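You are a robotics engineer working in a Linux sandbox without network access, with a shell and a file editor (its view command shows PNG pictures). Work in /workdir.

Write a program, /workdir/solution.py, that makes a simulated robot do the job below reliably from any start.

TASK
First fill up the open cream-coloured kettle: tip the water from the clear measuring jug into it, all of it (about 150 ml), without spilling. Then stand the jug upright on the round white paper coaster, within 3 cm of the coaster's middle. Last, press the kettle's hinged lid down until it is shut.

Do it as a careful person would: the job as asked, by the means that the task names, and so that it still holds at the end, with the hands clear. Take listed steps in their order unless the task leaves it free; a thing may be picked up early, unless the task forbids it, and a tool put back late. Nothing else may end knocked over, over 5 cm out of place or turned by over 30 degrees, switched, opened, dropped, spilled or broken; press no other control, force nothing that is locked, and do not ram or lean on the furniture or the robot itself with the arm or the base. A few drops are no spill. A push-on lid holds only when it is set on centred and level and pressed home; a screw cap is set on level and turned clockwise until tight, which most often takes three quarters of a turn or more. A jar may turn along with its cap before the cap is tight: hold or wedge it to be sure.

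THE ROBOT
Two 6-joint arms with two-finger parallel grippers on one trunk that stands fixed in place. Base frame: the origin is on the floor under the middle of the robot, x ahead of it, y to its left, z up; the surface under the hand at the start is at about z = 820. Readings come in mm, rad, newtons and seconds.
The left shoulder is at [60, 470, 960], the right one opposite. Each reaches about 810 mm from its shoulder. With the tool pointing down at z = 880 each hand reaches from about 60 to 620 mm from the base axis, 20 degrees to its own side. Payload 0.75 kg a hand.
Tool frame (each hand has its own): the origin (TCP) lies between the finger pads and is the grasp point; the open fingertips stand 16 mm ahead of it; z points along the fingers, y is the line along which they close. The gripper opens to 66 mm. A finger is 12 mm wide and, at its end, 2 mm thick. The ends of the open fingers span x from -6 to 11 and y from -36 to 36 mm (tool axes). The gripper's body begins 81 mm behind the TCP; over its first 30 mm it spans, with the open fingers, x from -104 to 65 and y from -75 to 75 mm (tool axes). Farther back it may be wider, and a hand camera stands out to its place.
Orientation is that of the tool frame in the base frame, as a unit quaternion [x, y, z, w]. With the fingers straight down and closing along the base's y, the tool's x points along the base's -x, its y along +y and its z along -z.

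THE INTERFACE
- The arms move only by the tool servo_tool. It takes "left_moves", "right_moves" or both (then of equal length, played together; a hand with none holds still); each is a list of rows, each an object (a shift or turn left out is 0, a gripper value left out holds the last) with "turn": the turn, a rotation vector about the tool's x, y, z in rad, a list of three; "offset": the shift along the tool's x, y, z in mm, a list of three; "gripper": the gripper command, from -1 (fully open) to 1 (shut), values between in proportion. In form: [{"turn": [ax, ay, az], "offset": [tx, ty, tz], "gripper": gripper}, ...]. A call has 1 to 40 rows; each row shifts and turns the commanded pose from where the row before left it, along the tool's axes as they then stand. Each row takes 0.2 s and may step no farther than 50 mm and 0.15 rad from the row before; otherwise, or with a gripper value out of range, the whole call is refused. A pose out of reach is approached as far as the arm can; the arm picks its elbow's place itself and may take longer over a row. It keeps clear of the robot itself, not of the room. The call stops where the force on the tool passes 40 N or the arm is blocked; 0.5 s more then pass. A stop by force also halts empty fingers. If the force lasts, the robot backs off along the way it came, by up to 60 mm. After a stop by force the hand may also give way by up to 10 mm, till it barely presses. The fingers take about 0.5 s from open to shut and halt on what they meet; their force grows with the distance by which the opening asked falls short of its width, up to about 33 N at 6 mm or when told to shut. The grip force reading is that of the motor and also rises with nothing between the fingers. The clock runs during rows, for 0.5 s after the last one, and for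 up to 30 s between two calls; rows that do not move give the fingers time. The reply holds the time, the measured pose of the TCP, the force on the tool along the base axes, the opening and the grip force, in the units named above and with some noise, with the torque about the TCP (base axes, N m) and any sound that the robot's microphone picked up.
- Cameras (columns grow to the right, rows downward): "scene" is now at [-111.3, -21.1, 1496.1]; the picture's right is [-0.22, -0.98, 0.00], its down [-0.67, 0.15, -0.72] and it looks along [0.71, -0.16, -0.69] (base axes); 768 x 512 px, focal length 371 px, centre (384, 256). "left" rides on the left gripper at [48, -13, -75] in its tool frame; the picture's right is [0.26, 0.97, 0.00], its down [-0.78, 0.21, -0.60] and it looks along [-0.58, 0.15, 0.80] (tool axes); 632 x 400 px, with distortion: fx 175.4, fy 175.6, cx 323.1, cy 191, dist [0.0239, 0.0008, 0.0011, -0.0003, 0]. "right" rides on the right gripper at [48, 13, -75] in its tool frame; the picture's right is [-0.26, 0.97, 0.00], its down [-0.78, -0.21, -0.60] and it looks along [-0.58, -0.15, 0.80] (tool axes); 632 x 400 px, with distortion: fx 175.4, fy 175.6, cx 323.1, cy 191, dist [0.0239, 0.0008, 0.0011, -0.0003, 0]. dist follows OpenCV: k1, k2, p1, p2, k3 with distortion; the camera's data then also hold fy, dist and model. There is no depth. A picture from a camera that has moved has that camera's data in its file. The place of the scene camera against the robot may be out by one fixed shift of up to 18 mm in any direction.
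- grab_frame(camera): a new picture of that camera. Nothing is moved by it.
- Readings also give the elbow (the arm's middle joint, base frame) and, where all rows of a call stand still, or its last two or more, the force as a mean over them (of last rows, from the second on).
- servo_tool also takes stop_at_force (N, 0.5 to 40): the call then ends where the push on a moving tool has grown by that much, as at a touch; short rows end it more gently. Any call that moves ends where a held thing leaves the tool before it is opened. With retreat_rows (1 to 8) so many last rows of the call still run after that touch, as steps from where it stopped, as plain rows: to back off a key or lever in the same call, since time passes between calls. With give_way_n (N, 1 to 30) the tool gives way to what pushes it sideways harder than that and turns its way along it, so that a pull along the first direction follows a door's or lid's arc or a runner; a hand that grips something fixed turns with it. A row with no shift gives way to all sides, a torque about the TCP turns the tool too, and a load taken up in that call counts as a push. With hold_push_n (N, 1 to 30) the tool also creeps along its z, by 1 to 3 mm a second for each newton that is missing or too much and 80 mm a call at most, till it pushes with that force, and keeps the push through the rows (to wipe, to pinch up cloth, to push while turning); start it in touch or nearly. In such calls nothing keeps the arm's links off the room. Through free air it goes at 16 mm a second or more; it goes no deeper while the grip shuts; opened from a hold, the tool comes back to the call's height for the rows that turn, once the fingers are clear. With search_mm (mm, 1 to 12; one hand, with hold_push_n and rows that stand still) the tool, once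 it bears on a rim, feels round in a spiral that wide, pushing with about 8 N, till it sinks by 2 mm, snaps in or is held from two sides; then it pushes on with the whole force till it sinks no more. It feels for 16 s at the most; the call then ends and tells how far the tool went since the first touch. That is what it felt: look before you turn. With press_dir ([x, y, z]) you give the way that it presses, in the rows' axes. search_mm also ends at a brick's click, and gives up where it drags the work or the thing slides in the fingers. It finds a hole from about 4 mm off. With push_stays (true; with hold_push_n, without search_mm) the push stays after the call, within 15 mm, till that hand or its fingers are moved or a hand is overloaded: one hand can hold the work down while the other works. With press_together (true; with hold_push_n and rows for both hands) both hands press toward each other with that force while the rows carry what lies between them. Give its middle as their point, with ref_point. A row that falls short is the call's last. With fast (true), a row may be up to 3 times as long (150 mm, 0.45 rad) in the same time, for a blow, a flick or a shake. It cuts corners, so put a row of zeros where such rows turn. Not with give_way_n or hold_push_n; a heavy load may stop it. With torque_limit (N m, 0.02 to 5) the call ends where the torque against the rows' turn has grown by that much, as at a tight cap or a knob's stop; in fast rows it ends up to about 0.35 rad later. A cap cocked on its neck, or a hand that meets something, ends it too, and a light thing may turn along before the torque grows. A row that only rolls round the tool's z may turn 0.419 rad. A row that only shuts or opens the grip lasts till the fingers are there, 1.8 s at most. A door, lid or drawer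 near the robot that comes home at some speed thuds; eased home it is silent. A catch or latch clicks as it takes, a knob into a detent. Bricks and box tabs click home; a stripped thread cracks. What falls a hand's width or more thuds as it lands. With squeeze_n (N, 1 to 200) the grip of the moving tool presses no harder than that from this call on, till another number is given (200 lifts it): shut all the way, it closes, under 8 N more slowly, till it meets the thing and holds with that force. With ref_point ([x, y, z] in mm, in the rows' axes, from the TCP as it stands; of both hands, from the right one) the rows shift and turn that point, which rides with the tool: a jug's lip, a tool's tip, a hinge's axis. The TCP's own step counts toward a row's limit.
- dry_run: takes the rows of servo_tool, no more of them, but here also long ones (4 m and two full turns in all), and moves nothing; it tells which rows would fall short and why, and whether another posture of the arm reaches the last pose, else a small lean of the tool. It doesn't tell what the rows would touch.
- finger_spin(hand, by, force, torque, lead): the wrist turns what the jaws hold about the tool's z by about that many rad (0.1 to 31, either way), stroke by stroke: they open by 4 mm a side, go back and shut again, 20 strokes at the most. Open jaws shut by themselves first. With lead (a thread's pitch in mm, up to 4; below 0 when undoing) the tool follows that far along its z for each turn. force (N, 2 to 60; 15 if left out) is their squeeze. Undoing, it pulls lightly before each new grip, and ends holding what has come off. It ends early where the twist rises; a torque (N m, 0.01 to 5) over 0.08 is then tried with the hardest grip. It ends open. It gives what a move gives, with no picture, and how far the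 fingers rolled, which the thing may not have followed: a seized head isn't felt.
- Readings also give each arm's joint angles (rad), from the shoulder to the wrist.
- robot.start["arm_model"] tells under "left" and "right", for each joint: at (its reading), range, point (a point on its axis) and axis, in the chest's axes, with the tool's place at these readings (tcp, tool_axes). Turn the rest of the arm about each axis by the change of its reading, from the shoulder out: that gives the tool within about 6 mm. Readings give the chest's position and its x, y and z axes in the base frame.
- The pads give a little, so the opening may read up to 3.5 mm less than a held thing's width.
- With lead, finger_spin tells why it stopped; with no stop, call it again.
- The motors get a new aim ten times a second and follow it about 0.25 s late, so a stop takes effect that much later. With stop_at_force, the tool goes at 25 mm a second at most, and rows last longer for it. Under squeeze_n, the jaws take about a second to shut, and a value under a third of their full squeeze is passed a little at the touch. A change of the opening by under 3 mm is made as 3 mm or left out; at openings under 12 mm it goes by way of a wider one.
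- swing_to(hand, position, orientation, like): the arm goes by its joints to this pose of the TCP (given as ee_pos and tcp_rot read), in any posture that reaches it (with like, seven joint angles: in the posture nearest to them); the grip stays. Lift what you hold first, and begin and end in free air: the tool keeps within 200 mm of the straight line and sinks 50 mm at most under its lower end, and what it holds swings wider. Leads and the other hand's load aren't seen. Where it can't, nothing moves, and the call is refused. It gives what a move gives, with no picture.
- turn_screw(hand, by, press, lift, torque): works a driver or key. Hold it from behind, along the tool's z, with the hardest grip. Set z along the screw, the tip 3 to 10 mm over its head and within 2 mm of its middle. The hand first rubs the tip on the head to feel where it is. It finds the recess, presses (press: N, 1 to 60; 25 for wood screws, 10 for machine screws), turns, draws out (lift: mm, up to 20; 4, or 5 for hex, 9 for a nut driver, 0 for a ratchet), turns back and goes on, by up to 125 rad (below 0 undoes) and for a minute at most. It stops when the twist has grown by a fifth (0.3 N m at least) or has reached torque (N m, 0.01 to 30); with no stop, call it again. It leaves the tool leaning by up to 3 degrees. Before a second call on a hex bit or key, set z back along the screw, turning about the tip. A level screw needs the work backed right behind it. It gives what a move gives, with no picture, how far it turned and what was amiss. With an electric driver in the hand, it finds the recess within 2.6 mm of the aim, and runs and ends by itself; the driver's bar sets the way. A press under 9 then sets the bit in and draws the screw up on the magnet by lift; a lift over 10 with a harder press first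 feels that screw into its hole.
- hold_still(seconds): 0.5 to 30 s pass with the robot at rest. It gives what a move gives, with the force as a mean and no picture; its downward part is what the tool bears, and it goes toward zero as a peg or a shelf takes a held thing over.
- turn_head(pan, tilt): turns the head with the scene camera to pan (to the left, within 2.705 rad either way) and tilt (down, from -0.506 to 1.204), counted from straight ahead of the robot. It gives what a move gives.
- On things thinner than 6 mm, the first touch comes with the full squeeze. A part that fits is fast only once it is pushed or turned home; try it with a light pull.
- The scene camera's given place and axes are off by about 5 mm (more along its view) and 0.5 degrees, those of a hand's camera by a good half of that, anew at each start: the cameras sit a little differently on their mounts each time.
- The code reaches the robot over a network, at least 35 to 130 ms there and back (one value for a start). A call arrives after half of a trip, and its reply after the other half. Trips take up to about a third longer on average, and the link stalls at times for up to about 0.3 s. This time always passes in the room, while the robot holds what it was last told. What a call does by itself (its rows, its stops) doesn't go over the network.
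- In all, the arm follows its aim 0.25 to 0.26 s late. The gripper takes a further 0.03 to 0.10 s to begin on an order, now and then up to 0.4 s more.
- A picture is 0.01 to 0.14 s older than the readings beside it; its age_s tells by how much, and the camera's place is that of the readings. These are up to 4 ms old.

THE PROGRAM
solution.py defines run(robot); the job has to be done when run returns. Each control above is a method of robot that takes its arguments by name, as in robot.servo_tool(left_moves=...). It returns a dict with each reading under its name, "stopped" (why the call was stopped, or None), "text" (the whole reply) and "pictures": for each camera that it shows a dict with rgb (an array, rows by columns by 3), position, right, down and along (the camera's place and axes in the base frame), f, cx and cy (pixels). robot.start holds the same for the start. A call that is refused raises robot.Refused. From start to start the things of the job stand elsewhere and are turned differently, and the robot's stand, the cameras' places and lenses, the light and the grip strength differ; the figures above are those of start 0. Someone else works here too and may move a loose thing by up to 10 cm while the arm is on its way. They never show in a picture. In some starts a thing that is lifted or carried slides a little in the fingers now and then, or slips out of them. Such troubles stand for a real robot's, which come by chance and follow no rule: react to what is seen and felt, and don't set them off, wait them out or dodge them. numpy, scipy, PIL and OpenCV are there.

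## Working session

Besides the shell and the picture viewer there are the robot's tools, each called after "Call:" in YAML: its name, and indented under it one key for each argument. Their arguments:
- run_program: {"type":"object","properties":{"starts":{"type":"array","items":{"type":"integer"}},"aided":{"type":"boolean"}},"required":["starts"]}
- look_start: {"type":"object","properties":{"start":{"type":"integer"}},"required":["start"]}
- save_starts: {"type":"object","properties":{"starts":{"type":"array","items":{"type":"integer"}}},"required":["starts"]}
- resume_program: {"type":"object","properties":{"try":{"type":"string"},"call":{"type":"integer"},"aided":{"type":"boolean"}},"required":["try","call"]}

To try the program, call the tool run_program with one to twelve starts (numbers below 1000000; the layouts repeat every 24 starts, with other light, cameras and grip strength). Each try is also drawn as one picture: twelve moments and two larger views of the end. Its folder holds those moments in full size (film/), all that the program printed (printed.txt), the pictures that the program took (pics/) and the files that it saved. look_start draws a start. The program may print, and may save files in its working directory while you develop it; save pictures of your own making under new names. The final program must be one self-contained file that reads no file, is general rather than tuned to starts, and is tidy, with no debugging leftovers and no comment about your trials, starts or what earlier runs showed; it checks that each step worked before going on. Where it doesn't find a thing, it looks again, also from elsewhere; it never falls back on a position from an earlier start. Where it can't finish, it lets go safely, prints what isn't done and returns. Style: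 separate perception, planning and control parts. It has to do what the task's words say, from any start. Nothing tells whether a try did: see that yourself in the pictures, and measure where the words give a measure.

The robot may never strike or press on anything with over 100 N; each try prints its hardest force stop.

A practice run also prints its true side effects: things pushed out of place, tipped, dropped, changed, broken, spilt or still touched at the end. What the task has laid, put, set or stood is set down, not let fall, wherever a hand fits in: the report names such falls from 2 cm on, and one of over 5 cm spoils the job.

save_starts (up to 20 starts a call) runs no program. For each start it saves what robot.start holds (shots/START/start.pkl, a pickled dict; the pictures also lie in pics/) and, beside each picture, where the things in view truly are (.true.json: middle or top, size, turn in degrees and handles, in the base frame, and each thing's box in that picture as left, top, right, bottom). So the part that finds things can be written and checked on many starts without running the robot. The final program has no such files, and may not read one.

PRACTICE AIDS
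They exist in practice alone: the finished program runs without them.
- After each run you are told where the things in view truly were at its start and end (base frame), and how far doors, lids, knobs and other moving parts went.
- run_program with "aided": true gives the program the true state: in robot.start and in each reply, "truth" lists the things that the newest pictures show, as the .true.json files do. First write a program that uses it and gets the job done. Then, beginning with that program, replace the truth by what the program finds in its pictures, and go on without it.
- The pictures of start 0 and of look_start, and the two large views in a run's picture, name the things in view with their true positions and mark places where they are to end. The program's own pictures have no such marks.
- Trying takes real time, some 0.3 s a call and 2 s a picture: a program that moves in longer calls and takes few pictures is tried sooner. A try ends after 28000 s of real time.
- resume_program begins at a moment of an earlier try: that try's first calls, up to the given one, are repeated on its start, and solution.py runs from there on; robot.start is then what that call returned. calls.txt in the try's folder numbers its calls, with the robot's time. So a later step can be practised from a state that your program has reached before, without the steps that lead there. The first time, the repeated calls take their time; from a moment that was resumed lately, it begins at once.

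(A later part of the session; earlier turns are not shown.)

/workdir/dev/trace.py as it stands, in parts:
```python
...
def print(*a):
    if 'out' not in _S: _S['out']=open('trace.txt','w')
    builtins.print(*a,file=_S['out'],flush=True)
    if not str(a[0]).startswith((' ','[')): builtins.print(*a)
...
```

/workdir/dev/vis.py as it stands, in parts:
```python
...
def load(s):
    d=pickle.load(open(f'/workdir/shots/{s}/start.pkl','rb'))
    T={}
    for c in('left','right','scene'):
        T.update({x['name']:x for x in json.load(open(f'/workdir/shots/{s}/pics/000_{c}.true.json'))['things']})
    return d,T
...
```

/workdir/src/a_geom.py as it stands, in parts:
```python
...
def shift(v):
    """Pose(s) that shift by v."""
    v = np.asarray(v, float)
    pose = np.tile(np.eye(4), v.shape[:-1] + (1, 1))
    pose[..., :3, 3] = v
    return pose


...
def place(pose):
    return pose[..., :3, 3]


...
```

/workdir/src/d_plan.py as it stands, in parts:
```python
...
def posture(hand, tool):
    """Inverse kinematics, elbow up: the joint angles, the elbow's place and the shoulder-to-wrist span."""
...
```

View /workdir/runs/022_start323/film.png

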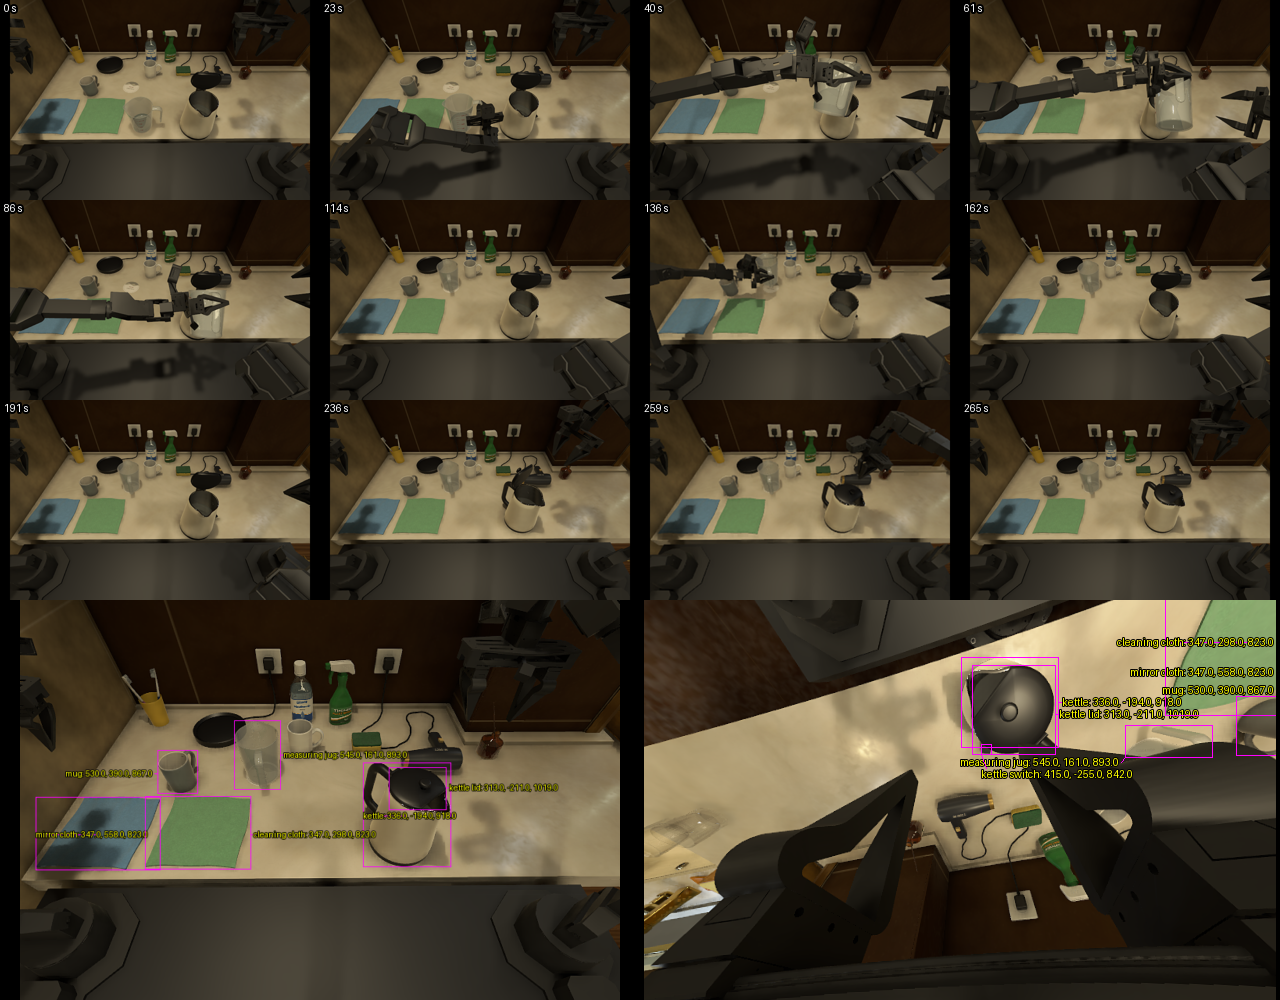

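```bash
cd /workdir/dev && cat ld.py | head -40; cat > j323.py <<'E'
from ld import *
import pickle
L=pickle.load(open('../runs/022_start323/log.pkl','rb'))
print([ (i,j['range']) for i,j in enumerate(L[0][3]['arm_model']['right']['joints'])] if 'joints' in L[0][3]['arm_model']['right'] else L[0][3]['arm_model']['right'])
for i,(n,t,k,d) in enumerate(L):
    if 'right_moves' in k:
        key=[x for x in d if 'right' in x and 'joint' in x][0]
        P=shift(d['right_ee_pos']); P[:3,:3]=Rotation.from_quat(d['right_tcp_rot']).as_matrix()
        print(i,t,len(k['right_moves']),np.round(d[key],2),'model',np.round(posture('right',P)[0],2),np.round(place(P)),np.round(place(P)-200*P[:3,2]))
E
python3 j323.py | head -60
```

```text
import sys,glob,time;sys.path.insert(0,'/workdir/dev')
exec(''.join(open(f).read() for f in sorted(glob.glob('/workdir/src/[a-c]_*.py'))))
try: exec(''.join(open(f).read() for f in sorted(glob.glob('/workdir/src/[d-y]_*.py'))))
except Exception as e: print('LATER PARTS',repr(e))
exec(open('/workdir/dev/aid.py').read())
import vis,pickle,json
def layout(s):
    T={}
    for k in (s%24,s%24+24):
        if k<40: T.update(vis.load(k)[1])
    J=true_jug(T['measuring jug']);K=true_kettle(T['kettle'])
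    c=T.get('right coaster',{}).get('top',[600,250,820])
    return J,K,np.array(c),T
def draw(view,pic,items,R=None,Z=3,label=''):
    im=(255*(pic['rgb'][:,:,::-1]/255.)**0.75).astype(np.uint8)
    pts=[np.transpose(view.pixels(m.points,p)) for m,p in items]
    if R:
        c=np.concatenate(pts);c=np.round((c.min(0)+c.max(0))/2)-R
        im=cv2.warpAffine(im,np.array([[Z,0,-c[0]*Z],[0,Z,-c[1]*Z]],float),(int(2*R*Z),int(2*R*Z)),flags=cv2.INTER_CUBIC)
    else:
        c=np.zeros(2);im=cv2.warpAffine(im,np.array([[Z,0,0],[0,Z,0]],float),(int(im.shape[1]*Z),int(im.shape[0]*Z)),flags=cv2.INTER_CUBIC)
    for P in pts:
        for u in np.clip((P-c)*Z,-9999,9999): cv2.circle(im,(int(u[0]*8),int(u[1]*8)),8,(0,0,255),-1,cv2.LINE_AA,3)
    cv2.putText(im,label,(4,16),0,0.5,(0,255,255),1)
    return im
def frames(run):
    """(index, tag, camera, picture, truth dict, latest readings)"""
    L=pickle.load(open(glob.glob(f'/workdir/runs/{run}*/log.pkl')[0],'rb'));T={}
    for i,(n,t,k,d) in enumerate(L):
        if 'left_ee_pos' in d: st=d
        T=dict(T);T.update({x['name']:x for x in d.get('truth') or []})
        for c,p in (d.get('pictures') or {}).items(): yield i,t,c,p,T,st
def tool_of(st,h):
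    T=shift(st[h+'_ee_pos']);T[:3,:3]=Rotation.from_quat(st[h+'_tcp_rot']).as_matrix();return T
{'at': [0.64263, -0.00384, 0.0, 1.00287, -0.00105, 2.15269, 0.64263], 'range': [[-3.05433, 3.05433], [-1.81514, 1.22173], [0.0, 0.0], [0.03491, 3.10669], [-3.05433, 3.05433], [-1.8326, 2.19911], [-3.05433, 3.05433]], 'point': [[60.0, -470.0, -48.0], [60.0, -470.0, 0.0], [60.0, -470.0, 0.0], [106.8, -435.0, 300.2], [241.4, -334.2, 408.5], [308.7, -283.8, 462.6], [307.9, -284.5, 357.8]], 'axis': [[0.0, 0.0, 1.0], [-0.5993, 0.8005, 0.0], [0.0, 0.0, 0.0], [-0.5993, 0.8005, 0.0], [0.6732, 0.504, 0.5411], [-0.5988, 0.8009, -0.0009], [-0.0075, -0.0067, -0.9999]], 'slides': [False, False, False, False, False, False, False], 'tcp': [307.3, -285.1, 262.8], 'tool_axes': [[-1.0, 0.0015, 0.0067], [0.0014, 1.0, -0.0068], [-0.0067, -0.0067, -1.0]]}
21 post_observer 31 [-1.02 -1.34  0.    2.58  1.06  1.92 -2.13] model [-1.02 -1.34  2.58  1.05  1.93 -2.13] [ 183. -359. 1073.] [  64. -476. 1183.]
49 post_observer 25 [-1.17 -1.13  0.    2.05  0.96  2.13 -1.81] model [ 2.02 -1.09  2.04 -0.84  1.91  0.4 ] [ 175. -386. 1184.] [  57. -464. 1325.]
51 post_observer 25 [-1.18 -1.13  0.    2.04  0.96  2.13 -1.81] model [ 2.04 -1.09  2.04 -0.84  1.92  0.42] [ 175. -387. 1184.] [  57. -464. 1326.]
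64 withdraw 30 [-1.16 -1.12  0.    2.04  0.95  2.13 -1.8 ] model [ 2.03 -1.09  2.04 -0.83  1.92  0.42] [ 174. -387. 1184.] [  57. -464. 1327.]
65 withdraw 30 [-1.2  -1.12  0.    2.04  0.95  2.16 -1.82] model [ 1.96 -1.09  2.04 -0.79  1.89  0.38] [ 173. -388. 1182.] [  58. -464. 1327.]
67 reach_for_jug 30 [-1.2  -1.12  0.    2.04  0.94  2.17 -1.82] model [ 1.94 -1.09  2.04 -0.78  1.88  0.38] [ 172. -388. 1181.] [  58. -464. 1327.]
94 withdraw 30 [-1.26 -1.12  0.    2.04  0.95  2.21 -1.86] model [ 1.91 -1.08  2.04 -0.76  1.86  0.36] [ 171. -387. 1180.] [  58. -464. 1327.]
95 withdraw 30 [-1.24 -1.12  0.    2.04  0.94  2.2  -1.85] model [ 1.93 -1.09  2.04 -0.76  1.88  0.38] [ 169. -388. 1179.] [  58. -464. 1327.]
97 withdraw 30 [-1.25 -1.12  0.    2.04  0.94  2.21 -1.85] model [ 1.95 -1.09  2.04 -0.77  1.89  0.39] [ 169. -388. 1179.] [  57. -464. 1327.]
99 shut_lid 19 [-1.25 -1.12  0.    2.04  0.94  2.21 -1.85] model [ 1.92 -1.09  2.04 -0.75  1.87  0.37] [ 169. -388. 1179.] [  58. -464. 1327.]
102 shut_lid 32 [-1.24 -1.12  0.    2.04  0.93  2.21 -1.86] model [ 1.96 -1.09  2.04 -0.76  1.89  0.39] [ 167. -388. 1177.] [  57. -464. 1326.]
104 shut_lid 39 [-1.22 -1.12  0.    2.04  0.92  2.21 -1.87] model [ 1.92 -1.09  2.04 -0.74  1.86  0.35] [ 166. -386. 1177.] [  58. -463. 1326.]
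105 shut_lid 39 [-1.2  -1.13  0.    2.04  0.92  2.19 -1.86] model [ 1.98 -1.08  2.04 -0.76  1.89  0.38] [ 166. -386. 1177.] [  57. -463. 1326.]
106 shut_lid 39 [-1.21 -1.13  0.    2.04  0.92  2.2  -1.88] model [ 1.98 -1.09  2.04 -0.76  1.9   0.38] [ 165. -386. 1176.] [  57. -463. 1326.]
107 press_lid 40 [-1.18 -1.13  0.    2.04  0.92  2.19 -1.87] model [ 1.97 -1.09  2.04 -0.75  1.88  0.36] [ 165. -385. 1177.] [  57. -463. 1326.]
108 press_lid 38 [-1.18 -1.13  0.    2.04  0.91  2.19 -1.89] model [ 1.97 -1.09  2.04 -0.75  1.88  0.35] [ 164. -385. 1175.] [  57. -463. 1325.]
109 press_lid 2 [-1.22 -1.14  0.    2.06  0.91  2.21 -1.92] model [ 1.94 -1.09  2.06 -0.73  1.86  0.34] [ 164. -385. 1171.] [  57. -463. 1321.]
110 press_lid 2 [-1.23 -1.15  0.    2.08  0.91  2.21 -1.93] model [ 1.94 -1.1   2.08 -0.73  1.85  0.34] [ 164. -384. 1166.] [  57. -462. 1316.]
111 press_lid 2 [-1.24 -1.16  0.    2.1   0.91  2.21 -1.95] model [ 1.95 -1.11  2.1  -0.73  1.85  0.36] [ 164. -385. 1161.] [  57. -463. 1311.]
112 press_lid 2 [-1.25 -1.17  0.    2.12  0.9   2.21 -1.96] model [ 1.93 -1.12  2.12 -0.72  1.83  0.36] [ 164. -384. 1156.] [  57. -462. 1306.]
113 press_lid 2 [-1.26 -1.18  0.    2.14  0.9   2.21 -1.98] model [ 1.93 -1.13  2.14 -0.72  1.82  0.36] [ 164. -384. 1151.] [  57. -462. 1301.]
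114 press_lid 2 [-1.26 -1.19  0.    2.16  0.89  2.21 -1.99] model [ 1.93 -1.14  2.16 -0.71  1.81  0.37] [ 163. -383. 1146.] [  57. -462. 1296.]
115 press_lid 2 [-1.28 -1.2   0.    2.18  0.89  2.21 -2.01] model [ 1.86 -1.15  2.18 -0.69  1.76  0.33] [ 164. -383. 1141.] [  57. -461. 1291.]
116 press_lid 2 [-1.28 -1.22  0.    2.2   0.89  2.21 -2.02] model [ 1.88 -1.15  2.2  -0.69  1.76  0.35] [ 164. -382. 1135.] [  57. -461. 1286.]
117 press_lid 2 [-1.29 -1.23  0.    2.22  0.88  2.21 -2.04] model [ 1.84 -1.16  2.22 -0.68  1.74  0.33] [ 164. -383. 1130.] [  57. -461. 1280.]
118 press_lid 2 [-1.3  -1.23  0.    2.24  0.88  2.21 -2.05] model [ 1.86 -1.17  2.24 -0.68  1.74  0.35] [ 164. -383. 1125.] [  57. -461. 1275.]
119 press_lid 2 [-1.3  -1.24  0.    2.26  0.87  2.2  -2.06] model [ 1.87 -1.18  2.26 -0.69  1.74  0.37] [ 164. -383. 1120.] [  57. -462. 1270.]
120 press_lid 2 [-1.31 -1.25  0.    2.28  0.87  2.21 -2.08] model [ 1.84 -1.19  2.28 -0.67  1.71  0.35] [ 164. -383. 1115.] [  58. -461. 1265.]
121 press_lid 25 [-1.24 -1.26  0.    2.28  0.86  2.17 -2.04] model [ 1.88 -1.19  2.28 -0.68  1.73  0.37] [ 163. -382. 1115.] [  57. -460. 1265.]
122 press_lid 24 [-1.23 -1.22  0.    2.2   0.92  2.13 -1.73] model [ 1.95 -1.15  2.2  -0.77  1.81  0.62] [ 172. -384. 1141.] [  56. -459. 1286.]
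123 withdraw 23 [-0.98 -1.18  0.    2.15  0.87  1.96 -1.43] model [ 2.23 -1.14  2.15 -0.89  2.02  0.88] [ 175. -390. 1158.] [  56. -464. 1300.]
125 shut_lid 21 [-0.97 -1.18  0.    2.14  0.86  1.96 -1.43] model [ 2.22 -1.14  2.14 -0.89  2.01  0.87] [ 175. -390. 1158.] [  56. -465. 1300.]
128 shut_lid 33 [-0.98 -1.18  0.    2.14  0.86  1.96 -1.44] model [ 2.21 -1.13  2.14 -0.89  2.01  0.86] [ 176. -390. 1159.] [  56. -464. 1301.]
130 shut_lid 40 [-1.01 -1.18  0.    2.14  0.87  1.98 -1.47] model [ 2.17 -1.13  2.14 -0.88  1.99  0.83] [ 175. -390. 1159.] [  56. -464. 1301.]
131 shut_lid 40 [-1.01 -1.18  0.    2.14  0.88  1.98 -1.48] model [ 2.14 -1.13  2.14 -0.87  1.97  0.8 ] [ 175. -389. 1159.] [  56. -464. 1301.]
132 shut_lid 40 [-1.01 -1.17  0.    2.14  0.88  1.99 -1.49] model [ 2.15 -1.14  2.14 -0.87  1.96  0.78] [ 175. -388. 1159.] [  57. -465. 1301.]
133 press_lid 40 [ 0.7  -0.01  0.    1.48  0.22  1.71 -1.66] model [ 0.7  -0.01  1.48  0.23  1.71 -1.66] [ 297. -214. 1096.] [ 332. -243. 1291.]
134 press_lid 8 [ 0.76 -0.09  0.    1.72  0.23  1.55 -1.63] model [ 0.76 -0.09  1.72  0.23  1.55 -1.63] [ 264. -212. 1054.] [ 299. -241. 1249.]
135 press_lid 6 [ 0.79 -0.1   0.    1.77  0.23  1.49 -1.61] model [ 0.79 -0.1   1.77  0.23  1.49 -1.61] [ 258. -208. 1042.] [ 291. -239. 1237.]
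136 press_lid 2 [ 0.79 -0.1   0.    1.78  0.23  1.48 -1.61] model [ 0.79 -0.1   1.78  0.23  1.48 -1.61] [ 258. -209. 1038.] [ 291. -239. 1233.]
137 press_lid 2 [ 0.79 -0.1   0.    1.8   0.23  1.46 -1.61] model [ 0.79 -0.11  1.8   0.23  1.46 -1.61] [ 257. -210. 1033.] [ 290. -240. 1228.]
138 press_lid 2 [ 0.79 -0.1   0.    1.81  0.23  1.44 -1.61] model [ 0.79 -0.1   1.81  0.23  1.44 -1.61] [ 257. -209. 1029.] [ 290. -240. 1224.]
139 press_lid 2 [ 0.79 -0.1   0.    1.83  0.23  1.43 -1.62] model [ 0.79 -0.11  1.83  0.23  1.43 -1.62] [ 257. -210. 1025.] [ 289. -240. 1220.]
140 press_lid 2 [ 0.79 -0.1   0.    1.84  0.23  1.41 -1.62] model [ 0.79 -0.11  1.84  0.23  1.41 -1.62] [ 256. -209. 1021.] [ 288. -240. 1216.]
141 press_lid 2 [ 0.79 -0.1   0.    1.85  0.23  1.4  -1.62] model [ 0.79 -0.11  1.85  0.23  1.4  -1.62] [ 257. -209. 1017.] [ 288. -241. 1212.]
142 press_lid 2 [ 0.79 -0.1   0.    1.86  0.22  1.38 -1.63] model [ 0.79 -0.11  1.86  0.23  1.38 -1.63] [ 257. -209. 1014.] [ 287. -241. 1209.]
143 press_lid 2 [ 0.78 -0.11  0.    1.87  0.23  1.36 -1.63] model [ 0.79 -0.11  1.87  0.23  1.36 -1.63] [ 258. -209. 1011.] [ 287. -242. 1206.]
144 press_lid 2 [ 0.78 -0.11  0.    1.88  0.23  1.35 -1.64] model [ 0.78 -0.11  1.88  0.23  1.35 -1.64] [ 260. -209. 1008.] [ 288. -243. 1203.]
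145 press_lid 2 [ 0.78 -0.11  0.    1.89  0.23  1.33 -1.64] model [ 0.78 -0.11  1.89  0.23  1.33 -1.63] [ 261. -208. 1006.] [ 287. -244. 1201.]
146 press_lid 2 [ 0.78 -0.11  0.    1.9   0.23  1.31 -1.64] model [ 0.78 -0.11  1.9   0.23  1.31 -1.64] [ 261. -208. 1002.] [ 287. -245. 1197.]
147 press_lid 2 [ 0.78 -0.11  0.    1.92  0.23  1.29 -1.64] model [ 0.78 -0.11  1.92  0.23  1.29 -1.64] [ 262. -208.  999.] [ 286. -246. 1194.]
148 press_lid 13 [ 0.78 -0.09  0.    1.51  0.23  1.75 -1.57] model [ 0.78 -0.09  1.51  0.23  1.75 -1.57] [ 258. -212. 1116.] [ 293. -240. 1311.]
149 press_lid 27 [ 0.65 -0.03  0.    1.07  0.03  2.13  0.64] model [ 0.65 -0.03  1.07  0.03  2.14  0.64] [ 298. -282. 1213.] [ 307. -281. 1413.]
151 shut_lid 22 [ 0.36 -0.07  0.    1.29  0.36  1.89 -1.38] model [ 0.36 -0.07  1.29  0.36  1.89 -1.38] [ 338. -294. 1177.] [ 360. -357. 1366.]
154 shut_lid 30 [ 0.64  0.43  0.    0.69  0.19  1.97 -1.15] model [ 0.64  0.43  0.69  0.19  1.97 -1.15] [ 407. -170. 1143.] [ 421. -203. 1339.]
156 shut_lid 16 [ 0.64  0.36  0.    0.99  0.18  1.76 -1.18] model [ 0.64  0.37  0.98  0.18  1.76 -1.18] [ 410. -166. 1088.] [ 425. -198. 1285.]
157 shut_lid 4 [ 0.64  0.33  0.    1.01  0.17  1.74 -1.18] model [ 0.64  0.33  1.01  0.17  1.75 -1.18] [ 406. -169. 1096.] [ 417. -202. 1293.]
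158 press_lid 22 [ 0.64 -0.08  0.    1.71  0.17  1.44 -1.25] model [ 0.64 -0.08  1.71  0.17  1.44 -1.25] [ 320. -235. 1048.] [ 329. -270. 1245.]
159 press_lid 5 [ 0.63 -0.08  0.    1.75  0.18  1.42 -1.25] model [ 0.63 -0.08  1.75  0.18  1.42 -1.25] [ 319. -238. 1038.] [ 330. -273. 1235.]
```

```bash
cd /workdir && grep -v "follow\|locate\|grip \|TRUE jug\|TRUE lip\| play" runs/022_start321/trace.txt | cut -c1-200; cat runs/021_start321/calls.txt | tail -40 | cut -c1-200; cat runs/021_start323/calls.txt | cut -c1-160 | head -40
```

```text
[0 t0.0] fill_kettle 
    1 world K [324.0, -107.0, 131.0] J [407.0, 161.0, 90.0] C None CHANGED TRUE [322.0, -94.0, 130.0] [404.0, 176.0, 90.0] None
      lid_raised 0.41
[1 t0.0] fetch_jug 
[1 t0.0] reach_for_jug 
[1 t0.0] travel ('left', [289.0, 69.0, 925.0], [1.0, -0.01, -0.03])
    3 world K [324.0, -107.0, 131.0] J [407.0, 161.0, 90.0] C None  TRUE [322.0, -94.0, 130.0] [404.0, 176.0, 90.0] None
[4 t8.2] take left g[0]
[4 t8.2] steer_in 
    15 world K [324.0, -107.0, 131.0] J None C None  TRUE [322.0, -94.0, 130.0] [403.0, 171.0, 91.0] [566.0, 258.0]
[15 t22.4] pour (-140.0, [20.0, 5.0, 267.0], 24.0)
[15 t22.4] carry 
    18 world K [324.0, -107.0, 131.0] J None C [565.0, 236.0, 0.0] CHANGED TRUE [322.0, -94.0, 130.0] [260.0, -63.0, -2.0] [566.0, 258.0]
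[18 t33.0] post_observer 
[18 t33.0] travel ('right', [172.0, -258.0, 1052.0], [0.7, 0.48, -0.53])
    20 world K [324.0, -107.0, 131.0] J None C [564.0, 236.0, 0.0]  TRUE [322.0, -94.0, 130.0] [259.0, -63.0, -2.0] [566.0, 258.0]
    24 world K [324.0, -107.0, 131.0] J None C [564.0, 236.0, 0.0]  TRUE [322.0, -94.0, 130.0] [210.0, -49.0, -11.0] [566.0, 258.0]
    28 world K [324.0, -107.0, 131.0] J None C [564.0, 236.0, 0.0]  TRUE [322.0, -94.0, 130.0] [210.0, -56.0, -11.0] [566.0, 258.0]
    32 world K [324.0, -107.0, 131.0] J None C [564.0, 236.0, 0.0]  TRUE [322.0, -94.0, 130.0] [221.0, -63.0, -16.0] [566.0, 258.0]
    36 world K [324.0, -107.0, 131.0] J None C [564.0, 236.0, 0.0]  TRUE [322.0, -94.0, 130.0] [231.0, -65.0, -27.0] [566.0, 258.0]
    40 world K [324.0, -107.0, 131.0] J None C [564.0, 236.0, 0.0]  TRUE [322.0, -94.0, 130.0] [233.0, -73.0, -114.0] [566.0, 258.0]
    44 world K [324.0, -107.0, 131.0] J None C [564.0, 236.0, 0.0]  TRUE [322.0, -94.0, 130.0] [246.0, -78.0, -177.0] [566.0, 258.0]
[46 t83.0] travel ('right', [301.0, -470.0, 1158.0], [-0.01, 0.0, -1.0])
Done: fill the kettle
[48 t87.8] stand_jug_on_coaster 
    49 world K [324.0, -107.0, 131.0] J None C [564.0, 236.0, 0.0]  TRUE [322.0, -94.0, 130.0] [211.0, -62.0, -11.0] [566.0, 258.0]
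[49 t87.8] put [564.0, 236.0, 20.0]
[49 t87.8] carry 
    52 world K [324.0, -107.0, 131.0] J None C [564.0, 236.0, 0.0]  TRUE [322.0, -94.0, 130.0] [564.0, 251.0, 22.0] [566.0, 258.0]
[54 t98.4] touch_down 
[58 t103.8] withdraw 
[60 t107.8] travel ('left', [301.0, 470.0, 1158.0], [-0.01, 0.0, -1.0])
[61 t114.9] withdraw 
[61 t114.9] stand_jug_on_coaster 
    62 world K [324.0, -107.0, 131.0] J [570.0, 233.0, 20.0] C [564.0, 236.0, 0.0]  TRUE [322.0, -94.0, 130.0] [569.0, 253.0, 19.0] [566.0, 258.0]
[62 t114.9] look_for_coaster 
Done: stand the jug on the coaster
[62 t114.9] withdraw 
[62 t114.9] shut_lid 
    63 world K [324.0, -107.0, 131.0] J [570.0, 233.0, 19.0] C [564.0, 236.0, 0.0]  TRUE [322.0, -94.0, 130.0] [569.0, 253.0, 19.0] [566.0, 258.0]
      lid_raised 0.42
[63 t114.9] travel ('right', [451.0, -328.0, 977.0], [-0.37, 0.63, -0.68])
    65 world K [324.0, -107.0, 131.0] J [570.0, 233.0, 19.0] C [564.0, 236.0, 0.0]  TRUE [322.0, -94.0, 130.0] [569.0, 253.0, 19.0] [566.0, 258.0]
[66 t123.4] travel ('right', [364.0, -200.0, 1153.0], [-0.15, 0.15, -0.98])
    68 world K [324.0, -107.0, 131.0] J [570.0, 233.0, 19.0] C [564.0, 236.0, 0.0]  TRUE [322.0, -94.0, 130.0] [569.0, 253.0, 19.0] [566.0, 258.0]
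[69 t134.2] press_lid 
     NOTE 72 None ['heard: click']
[73 t144.6] travel ('right', [301.0, -470.0, 1158.0], [-0.01, 0.0, -1.0])
    75 world K [323.0, -107.0, 130.0] J [570.0, 233.0, 19.0] C [564.0, 236.0, 0.0]  TRUE [322.0, -94.0, 130.0] [569.0, 253.0, 19.0] [566.0, 258.0]
      lid_raised 0.06
Done: shut the lid
[75 t150.5] withdraw 
[75 t150.5] stand_jug_on_coaster 
    76 world K [323.0, -107.0, 130.0] J [570.0, 233.0, 19.0] C [564.0, 236.0, 0.0]  TRUE [322.0, -94.0, 130.0] [569.0, 253.0, 19.0] [566.0, 258.0]
[76 t150.5] look_for_coaster 
Done: see that the jug is still on the coaster
45 77.8 s grab_frame
46 82.8 s servo_tool
47 87.7 s servo_tool
48 87.8 s grab_frame
49 88.1 s grab_frame
50 89.6 s grab_frame
51 89.9 s grab_frame
52 91.3 s grab_frame
53 91.6 s grab_frame
54 93.2 s grab_frame
55 93.5 s grab_frame
56 95.0 s grab_frame
57 95.3 s grab_frame
58 96.7 s grab_frame
59 97.0 s grab_frame
60 98.5 s grab_frame
61 98.8 s grab_frame
62 100.3 s grab_frame
63 100.6 s grab_frame
64 102.0 s grab_frame
65 102.4 s grab_frame
66 103.8 s grab_frame
67 104.1 s grab_frame
68 105.5 s grab_frame
69 105.9 s grab_frame
70 107.4 s grab_frame
71 107.7 s grab_frame
72 109.2 s grab_frame
73 114.5 s servo_tool
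74 114.7 s grab_frame
75 114.9 s grab_frame
76 118.3 s servo_tool
77 119.7 s servo_tool
78 119.8 s grab_frame
79 122.0 s servo_tool
80 123.1 s servo_tool
81 124.1 s servo_tool
82 125.7 s servo_tool
83 128.1 s servo_tool
84 134.1 s servo_tool
1 0.1 s grab_frame
2 8.2 s servo_tool
3 8.3 s grab_frame
4 8.6 s grab_frame
5 11.5 s servo_tool
6 11.6 s grab_frame
7 13.6 s servo_tool
8 13.7 s grab_frame
9 15.3 s servo_tool
10 15.4 s grab_frame
11 18.0 s servo_tool
12 18.1 s grab_frame
13 19.9 s servo_tool
14 19.9 s grab_frame
15 22.1 s servo_tool
16 22.2 s grab_frame
17 22.5 s grab_frame
18 30.3 s servo_tool
19 30.4 s grab_frame
20 30.7 s grab_frame
21 38.4 s servo_tool
22 38.5 s grab_frame
23 39.5 s grab_frame
24 44.5 s servo_tool
25 44.6 s grab_frame
26 44.9 s grab_frame
27 46.0 s grab_frame
28 50.5 s servo_tool
29 50.5 s grab_frame
30 50.8 s grab_frame
31 51.9 s grab_frame
32 56.0 s servo_tool
33 56.0 s grab_frame
34 56.3 s grab_frame
35 57.5 s grab_frame
36 61.1 s servo_tool
37 61.2 s grab_frame
38 61.5 s grab_frame
39 62.6 s grab_frame
40 66.5 s servo_tool
```

```bash
cd /workdir && ls runs/021_start321/pics | head -100 | tr '\n' ' '; cat runs/021_start321/printed.txt; cat src/a_geom.py; sed -n 1,100p src/b_shapes.py
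```

```text
000_left.json 000_left.png 000_right.json 000_right.png 000_scene.json 000_scene.png 001_scene.json 001_scene.png 004_scene.json 004_scene.png 005_left.json 005_left.png 007_left.json 007_left.png 010_left.json 010_left.png 012_left.json 012_left.png 014_left.json 014_left.png 017_left.json 017_left.png 018_scene.json 018_scene.png 021_left.json 021_left.png 022_scene.json 022_scene.png 025_scene.json 025_scene.png 026_right.json 026_right.png 029_left.json 029_left.png 030_scene.json 030_scene.png 031_right.json 031_right.png 034_left.json 034_left.png 035_scene.json 035_scene.png 036_right.json 036_right.png 039_left.json 039_left.png 040_scene.json 040_scene.png 041_right.json 041_right.png 044_left.json 044_left.png 045_scene.json 045_scene.png 046_right.json 046_right.png 049_left.json 049_left.png 050_scene.json 050_scene.png 051_right.json 051_right.png 055_scene.json 055_scene.png 056_right.json 056_right.png 060_left.json 060_left.png 061_scene.json 061_scene.png 062_left.json 062_left.png 063_scene.json 063_scene.png 064_left.json 064_left.png 065_scene.json 065_scene.png 066_left.json 066_left.png 067_scene.json 067_scene.png 068_left.json 068_left.png 069_scene.json 069_scene.png 070_left.json 070_left.png 071_scene.json 071_scene.png 072_left.json 072_left.png 073_scene.json 073_scene.png 074_left.json 074_left.png 075_scene.json 075_scene.png 076_left.json 076_left.png Done: fill the kettle
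Trouble: there is no place to stand the jug
Trouble: there is no place to stand the jug
Trouble: there is no place to stand the jug
Trouble: there is no place to stand the jug
Trouble: there is no place to stand the jug
Trouble: there is no place to stand the jug
Trouble: there is no place to stand the jug
Trouble: there is no place to stand the jug
Trouble: there is no place to stand the jug
Trouble: there is no place to stand the jug
Trouble: there is no place to stand the jug
Trouble: there is no place to stand the jug
Not done: stand the jug on the coaster; shut the lid; see that the jug is still on the coaster
"""Fill the kettle from the measuring jug, stand the jug on the coaster, shut the kettle's lid.

Lengths are in mm and angles in rad; poses are 4 x 4 matrices in the base frame.
The parts are: shapes of the things, perception, planning, control, and the job itself.
"""
import itertools
from collections import namedtuple
from contextlib import suppress
from functools import partial

import cv2
import numpy as np
from scipy.spatial.transform import Rotation

# ======================================================================================
# Poses
# ======================================================================================

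DEG = np.pi / 180
UP = np.array([0.0, 0.0, 1.0])


def shift(v):
    """Pose(s) that shift by v."""
    v = np.asarray(v, float)
    pose = np.tile(np.eye(4), v.shape[:-1] + (1, 1))
    pose[..., :3, 3] = v
    return pose


def turn(axis, angle):
    """Pose(s) that turn about the axis 0, 1 or 2."""
    angle = np.asarray(angle, float)
    pose = np.tile(np.eye(4), angle.shape + (1, 1))
    i, j = (axis + 1) % 3, (axis + 2) % 3
    pose[..., i, i] = pose[..., j, j] = np.cos(angle)
    pose[..., j, i] = np.sin(angle)
    pose[..., i, j] = -np.sin(angle)
    return pose


def twist(v):
    """Pose(s) from a shift and a rotation vector, six numbers each."""
    v = np.asarray(v, float)
    pose = shift(v[..., :3])
    pose[..., :3, :3] = Rotation.from_rotvec(v[..., 3:].reshape(-1, 3)).as_matrix().reshape(v.shape[:-1] + (3, 3))
    return pose


def untwist(pose):
    rotvec = Rotation.from_matrix(pose[..., :3, :3].reshape(-1, 3, 3)).as_rotvec()
    return np.concatenate([place(pose), rotvec.reshape(pose.shape[:-2] + (3,))], -1)


def place(pose):
    return pose[..., :3, 3]


def heading(pose):
    return np.arctan2(pose[..., 1, 0], pose[..., 0, 0])


def inverse(pose):
    return np.linalg.inv(pose)


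def apply(pose, points):
    """Points (n x 3) under pose(s)."""
    return points @ np.swapaxes(pose[..., :3, :3], -1, -2) + pose[..., None, :3, 3]


def vec(x, y, z):
    return np.stack(np.broadcast_arrays(x, y, z), -1).astype(float)


def toward(azimuth):
    return vec(np.cos(azimuth), np.sin(azimuth), 0)


def norm(v):
    return np.sqrt((v * v).sum(-1))


def unit(v):
    return v / (norm(v)[..., None] + 1e-9)


def wrap(angle):
    return (angle + np.pi) % (2 * np.pi) - np.pi


def standing(x, y, yaw, z):
    return shift(vec(x, y, z)) @ turn(2, yaw)


def pointing(azimuth, dip, roll=0.0):
    """Tool turned to point along an azimuth, dipped below the level, its camera underneath at roll 0."""
    return turn(2, azimuth) @ turn(1, np.pi / 2 + dip) @ turn(2, roll)


def gap_between(pose, goal):
    """Shift and turn, in the base axes, that take a pose to the goal."""
    return np.r_[place(goal) - place(pose), Rotation.from_matrix(goal[:3, :3] @ pose[:3, :3].T).as_rotvec()]


def nudged(poses, by):
    """Poses shifted and turned about their own origins, in the base axes."""
    change = twist(by)
    result = np.array(np.broadcast_arrays(poses, change)[0])
    result[..., :3, :3] = change[..., :3, :3] @ poses[..., :3, :3]
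    result[..., :3, 3] += place(change)
    return result


def blend(a, b, count):
    """Poses on the straight way from a (left out) to b; a and b may be stacks of poses."""
    share = np.arange(1, count + 1)[:, None] / count
    spin = untwist(inverse(a) @ b)[..., None, :] * share * [0, 0, 0, 1, 1, 1]
    poses = a[..., None, :, :] @ twist(spin)
    poses[..., :3, 3] = place(a)[..., None, :] + share * (place(b) - place(a))[..., None, :]
    return poses


# ======================================================================================
# Shapes of the things
# ======================================================================================

COUNTER = 820.0

# A tapered wall, drawn out to a spout that points along x; spout_width is an angle.
Wall = namedtuple("Wall", "foot top height spout spout_width spout_start")
# A bar bent through corners (x, z); its section is an ellipse with these half axes.
Bar = namedtuple("Bar", "corners bend thick wide")

# Jug: origin in the middle of its foot, x toward the spout.
JUG = Wall(49.0, 59.5, 145.0, 14.5, 0.35, 99.0)
JUG_HANDLE = Bar(((-58.0, 132.5), (-93.0, 129.0), (-93.0, 26.0)), 16.0, 5.2, 9.0)
JUG_LIP = np.array([JUG.top + JUG.spout, 0.0, JUG.height])
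JUG_MIDDLE = shift([-5.0, 0.0, 0.0])       # with its handle
HANDLE_X = JUG_HANDLE.corners[1][0]

# Kettle: origin in the middle of its foot, x toward the spout.
KETTLE = Wall(80.5, 59.5, 197.0, 19.5, 0.27, 140.0)
KETTLE_HANDLE = Bar(((-60.0, 182.5), (-122.0, 182.5), (-130.0, 51.0), (-68.0, 36.0)), 28.0, 10.6, 10.8)
KETTLE_MOUTH, BAND_HEIGHT, BAND_RADIUS = 56.0, 16.5, 76.0
HINGE = np.array([-61.5, 0.0, 199.0])
LID_OPEN, LID_LENGTH, LID_RADIUS, LID_THICK, KNOB = 82 * DEG, 101.0, 56.5, 5.0, 74.0

COASTER_RADIUS = 48.0
MUG = Wall(38.0, 39.0, 95.0, 0.0, 1.0, 0.0)

# Cuts through a finger: the tool's z, and the spans in x and outward from its gripping face.
FINGER_SECTIONS = ((17, (-6, 8), (0, 2)), (-35, (-22, 20), (2, 22)), (-52, (-28, 27), (3, 25)), (-70, (-20, 18), (4, 26)))


def wall_points(wall, angle, z):
    rise = np.clip((z - wall.spout_start) / (wall.height - wall.spout_start), 0, 1)
    radius = (wall.foot + (wall.top - wall.foot) * z / wall.height
              + wall.spout * rise ** 2 * np.exp(-(wrap(angle) / wall.spout_width) ** 2))
    return vec(radius * np.cos(angle), radius * np.sin(angle), z)


def bar_points(bar):
    """Rings of points round a bar, whose far end is rounded."""
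    corners = np.insert(np.array(bar.corners), 1, 0, axis=1)
    t = np.linspace(0, 1, 7)[:, None]
    line = [corners[:1]]
    for before, corner, after in zip(corners, corners[1:], corners[2:]):
        line.append(corner + bar.bend * ((1 - t) ** 2 * unit(before - corner) + t ** 2 * unit(after - corner)))
    line = np.concatenate(line + [corners[-1:]])
    length = np.r_[0, np.cumsum(norm(np.diff(line, axis=0)))]
    to_end = np.r_[np.linspace(length[-1], 8, int(length[-1] / 4.5)), 4, 1.5, 0.2]
    line = np.stack([np.interp(length[-1] - to_end, length, c) for c in line.T], -1)
    across = np.cross(unit(np.gradient(line, axis=0)), [0, 1, 0])[:, None]
    angle = np.arange(20)[:, None] * np.pi / 10
    section = bar.thick * np.cos(angle) * across + bar.wide * np.sin(angle) * np.array([0, 1, 0])
    return line[:, None] + np.sqrt(1 - np.maximum(1 - to_end / 8, 0) ** 2)[:, None, None] * section


def lid_frame(opening):
    """The lid in the kettle's frame: origin on the hinge, x toward its free edge, z out of its top."""
    return shift(HINGE) @ turn(1, -opening)


def from_segment(points, a, b):
    a, b = np.asarray(a, float), np.asarray(b, float)
    along = np.clip((points - a) @ (b - a) / ((b - a) @ (b - a)), 0, 1)
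    return norm(points - a - along[..., None] * (b - a))


def from_prism(across, along):
    """Distance from a solid, given the signed distances from its side and from its ends."""
    return np.hypot(np.maximum(across, 0), np.maximum(along, 0)) + np.minimum(np.maximum(across, along), 0)


def from_wall(points, wall):
    z = points[..., 2]
    radius = wall.foot + (wall.top - wall.foot) * np.clip(z / wall.height, 0, 1)
    return from_prism(np.hypot(points[..., 0], points[..., 1]) - radius, z - wall.height)


def from_bar(points, bar):
    corners = np.insert(np.array(bar.corners), 1, 0, axis=1)
    return np.minimum.reduce([from_segment(points, a, b) for a, b in zip(corners, corners[1:])]) - bar.wide


def from_lid(points, opening=LID_OPEN):
    p = apply(inverse(lid_frame(opening)), points)
    outline = np.maximum(np.hypot(p[..., 0] + HINGE[0], p[..., 1]) - LID_RADIUS, p[..., 0] - LID_LENGTH)
    return np.minimum(from_prism(outline, np.abs(p[..., 2] - 2) - LID_THICK), norm(p - [KNOB, 0, 18]) - 13)


def from_kettle_body(points):
    spout = from_segment(points, (52, 0, 184), (70, 0, 187)) - 9
    switch = from_segment(points, (-40, 68, 22), (-60, 104, 22)) - 16
    return np.minimum.reduce([from_wall(points, KETTLE), from_bar(points, KETTLE_HANDLE), spout, switch])


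def from_jug(points):
    spout = from_segment(points, (50, 0, 120), (66, 0, 138)) - 10
    return np.minimum.reduce([from_wall(points, JUG), from_bar(points, JUG_HANDLE), spout])
```

```bash
cd /workdir && grep -n "class World" -A140 src/c_see.py; grep -n "^def hand_view" -A25 src/c_see.py
```

```text
486:class World:
487-    """Where the things stand, as the scene camera shows them; a pose is None while it is not known."""
488-
489-    def __init__(self):
490-        self.kettle = self.jug = self.coaster = self.spots = None
491-        self.mugs, self.failed_moves, self.failed_pours = [], [], []
492-        self.opening = LID_OPEN
493-        self.all_in_view = False
494-
495-    def kettle_solid(self):
496-        return [] if self.kettle is None else [solid(kettle_looks(self.opening).opaque, self.kettle)]
497-
498-    def update(self, view, held_jug=None):
499-        """Follow the things in a view of the scene camera. Returns whether one of them has moved."""
500-        before = self.kettle, self.jug, self.coaster
501-        in_front = [] if held_jug is None else [solid(from_jug, held_jug)]
502-        kettle = track(view, kettle_looks(self.opening), self.kettle, in_front)
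503-        if kettle is not None:
504-            self.kettle = kettle
505-        if held_jug is None:
506-            self.jug = track(view, JUG_LOOKS, self.jug, self.kettle_solid())
507-        jug = self.jug if held_jug is None else held_jug
508-        self.all_in_view = kettle is not None and jug is not None
509-        if self.all_in_view:
510-            self.update_coaster(view, jug)
511-        return any(moved(*pair) for pair in zip(before, (self.kettle, self.jug, self.coaster)))
512-
513-    def update_coaster(self, view, jug):
514-        bare = bare_counter(view, place(self.kettle) + [0, 120, 0])
515-        self.coaster = track_coaster(view, bare, self.coaster, self.kettle_solid() + [solid(from_jug, jug)])
516-
517-    def chart_counter(self, view):
518-        """Note where the counter is free, and where mugs stand."""
519-        self.spots = free_spots(view, bare_counter(view, place(self.jug) - [0, 120, 0]), self.jug, self.coaster)
520-        seen = search_mugs(view, self.kettle_solid() + [solid(from_jug, self.jug)])
521-        self.mugs = seen + [mug for mug in self.mugs if all(norm(mug - other_mug) > 110 for other_mug in seen)]
75:def hand_view(picture, tool, opening):
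76-    """The view of a hand's camera, without what its own fingers cover."""
77-    view = View(picture)
78-    for side in (-1, 1):
79-        corners = [(x, side * (opening / 2 + y), z) for z, xs, ys in FINGER_SECTIONS for x in xs for y in ys]
80-        view.hide(apply(tool, np.array(corners, float)))
81-    return view
82-
83-
84-def field_of(view, tool):
85-    """For a hand's view at this tool pose: a function that tells which points would show from other tool poses."""
86-    return lambda tools, points: view.sample(view.clear, points, tool @ inverse(tools)) > 0
87-
88-
89-def read(image, columns, rows):
90-    """An image's values between its pixels; 0 outside."""
91-    flat = [np.asarray(a, np.float32).reshape(-1, a.shape[-1]) for a in (columns, rows)]
92-    return cv2.remap(image, *flat, cv2.INTER_LINEAR).reshape(columns.shape + image.shape[2:])
93-
94-
95-# Short strokes of an outline: their ends, a point on their inner side, and how much each counts
96-# as an edge of any kind and as one toward whose inner side the thing's tone grows.
97-Strokes = namedtuple("Strokes", "start end inner weights")
98-
99-
100-def strokes(line, inner, plain, toned, keep=True):
```

```bash
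cd /workdir/dev && cat ../runs/021_start321/pics/060_left.json; echo; sed -n 1,75p ../src/c_see.py; grep -n "^def locate" -A32 ../src/c_see.py; grep -n "_DOUBT =" ../src/c_see.py
```

```text
{"position": [146.7, 15.3, 1138.1], "right": [0.4541, -0.1726, -0.874], "down": [0.7927, 0.5261, 0.3079], "along": [0.4067, -0.8327, 0.3757], "f": 175.4, "cx": 323.1, "cy": 191.0, "fy": 175.6, "dist": [0.0239, 0.0008, 0.0011, -0.0003, 0], "model": "radial", "age_s": 0.123}


# ======================================================================================
# Perception: pictures, and outlines matched to their edges
# ======================================================================================

class View:
    """A picture with its camera, and maps of its edges."""

    def __init__(self, picture):
        self.pose = np.eye(4)
        self.pose[:3] = np.transpose([picture[key] for key in ("right", "down", "along", "position")])
        self.focal = picture["f"], picture.get("fy", picture["f"])
        self.centre = picture["cx"] - 0.5, picture["cy"] - 0.5
        self.dist = picture.get("dist")
        red, green, blue = np.moveaxis(cv2.GaussianBlur(picture["rgb"].astype(np.float32), (0, 0), 0.7), -1, 0)
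        level = (red + green + blue) / 3 + 20
        self.tones = {"dark": -np.log(level),
                      "cool": cv2.GaussianBlur((2 * blue - red - green) / level, (0, 0), 0.7),
                      "green": cv2.GaussianBlur((green - red) / level, (0, 0), 0.7)}
        self.clear = np.ones(level.shape, np.uint8)
        self.maps = {}

    def pixels(self, points, pose=np.eye(4)):
        """Columns and rows at which the points of a thing at this pose, or at these poses, show."""
        relative = (inverse(self.pose) @ pose).astype(np.float32)
        x, y, z = np.moveaxis(relative[..., :3, :3] @ points.T.astype(np.float32) + relative[..., :3, 3:], -2, 0)
        z = np.maximum(z, 0.3 * np.maximum(np.abs(x), np.abs(y)) + 1e-3)
        x, y = x / z, y / z
        if self.dist is not None:
            k1, k2, p1, p2, k3 = map(float, self.dist)
            r = np.minimum(x * x + y * y, 6)
            grow = 1 + r * (k1 + r * (k2 + r * k3)) + 2 * (p1 * y + p2 * x)
            x, y = x * grow + p2 * r, y * grow + p1 * r
        return self.focal[0] * x + self.centre[0], self.focal[1] * y + self.centre[1]

    def sample(self, image, points, pose=np.eye(4)):
        return read(image, *self.pixels(points, pose))

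    def hide(self, corners):
        """Mark the part of the picture that a convex body with these corners covers."""
        hull = cv2.convexHull(np.transpose(self.pixels(corners)).astype(np.int32))
        cv2.fillConvexPoly(self.clear, hull, 0)
        cv2.polylines(self.clear, [hull], True, 0, 9)

    def hide_balls(self, middles, radii):
        depths = apply(inverse(self.pose), middles)[:, 2]
        for column, row, depth, radius in zip(*self.pixels(middles), depths, radii):
            if depth > radius:
                cv2.circle(self.clear, (int(column), int(row)), int(self.focal[0] * radius / depth), 0, -1)

    def edges(self, tone, blur):
        """Four channels: the doubled direction of any edge, and the direction in which the tone grows."""
        if (tone, blur) not in self.maps:
            self.maps[tone, blur] = (cv2.GaussianBlur(self.edges(tone, 0), (0, 0), blur) * (1 + blur * blur) ** 0.5
                                     if blur else self.sharp_edges(tone))
        return self.maps[tone, blur]

    def sharp_edges(self, tone):
        slopes = {name: (cv2.Scharr(image, -1, 1, 0) + 1j * cv2.Scharr(image, -1, 0, 1)) / (32 * FAINT_EDGE[name])
                  for name, image in self.tones.items()}

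        def strength_nearby(energy):
            return 1 + (energy + cv2.dilate(energy, np.ones((3, 3)))) / 2

        any_edge = sum(s * s for s in slopes.values()) / strength_nearby(sum(np.abs(s) ** 2 for s in slopes.values()))
        growth = slopes[tone] * np.abs(slopes[tone]) / strength_nearby(np.abs(slopes[tone]) ** 2)
        maps = np.stack([any_edge.real, any_edge.imag, growth.real, growth.imag], -1)
        return (maps * self.clear[..., None]).astype(np.float32)


FAINT_EDGE = {"dark": 0.02, "cool": 0.02, "green": 0.02}       # change of a tone per pixel


def hand_view(picture, tool, opening):
366:def locate(views, looks, pose, pivot, doubt, solids=(), landmarks=()):
367-    """The best match in all six freedoms near this pose; doubt is a shift and a turn about the pivot.
368-
369-    Landmarks (looks and pose) that stand fixed beside the thing are matched along with it at first."""
370-    spread = np.repeat(doubt, 3)
371-    things = [(looks, pose, solids)] + [(*landmark, ()) for landmark in landmarks]
372-
373-    def motion(changes):
374-        return shift(pivot) @ twist(changes) @ shift(-pivot)
375-
376-    def improved(change, blurs):
377-        so_far = np.eye(4) if change is None else motion(change)
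378-        matches = [(Match(view, kind, so_far @ at, hidden_by), at) for view in views for kind, at, hidden_by in things]
379-        length = sum(match.length for match, _ in matches)
380-        stiffness = 3 + length / (150 if landmarks else 100)
381-
382-        def on_edges(changes, blur):
383-            motions = motion(changes)
384-            return sum(match.pixels(motions @ at, blur) for match, at in matches)
385-
386-        change = best_change(on_edges, spread, blurs, stiffness, 120, change)
387-        pixels = on_edges(change, blurs[-1])
388-        return change, pixels / max(length, 150), pixels - LIKELY * length - stiffness * ((change / spread) ** 2).sum()
389-
390-    starts = [(None, blurs) for blurs in ((6, 3, 1.5), (3.5, 2, 1), (2, 1))]
391-    if doubt in (FAR_DOUBT, CARRIED_DOUBT):
392-        starts.append((None, (10, 6, 3)))
393-        starts += [(way * spread * axis, (6, 3, 1.5)) for axis in np.eye(6)[:3] for way in (-1.2, 1.2)]
394-    change, quality, _ = max((improved(improved(*start)[0], (2, 1, 0.7)) for start in starts), key=lambda fit: fit[2])
395-    if landmarks:
396-        return locate(views, looks, motion(change) @ pose, pivot, NUDGED_DOUBT, solids)
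397-    return Found(motion(change) @ pose, quality)
398-
284:FAR_DOUBT, NEAR_DOUBT = (22.0, 0.09), (4.0, 0.02)               # of the empty hand after a long and a short move
285:CARRIED_DOUBT, NUDGED_DOUBT = (12.0, 0.075), (6.0, 0.03)        # of the held jug after a long and a short move
286:GRIP_DOUBT = (5.0, 0.05)                                        # of the jug in the fingers
```

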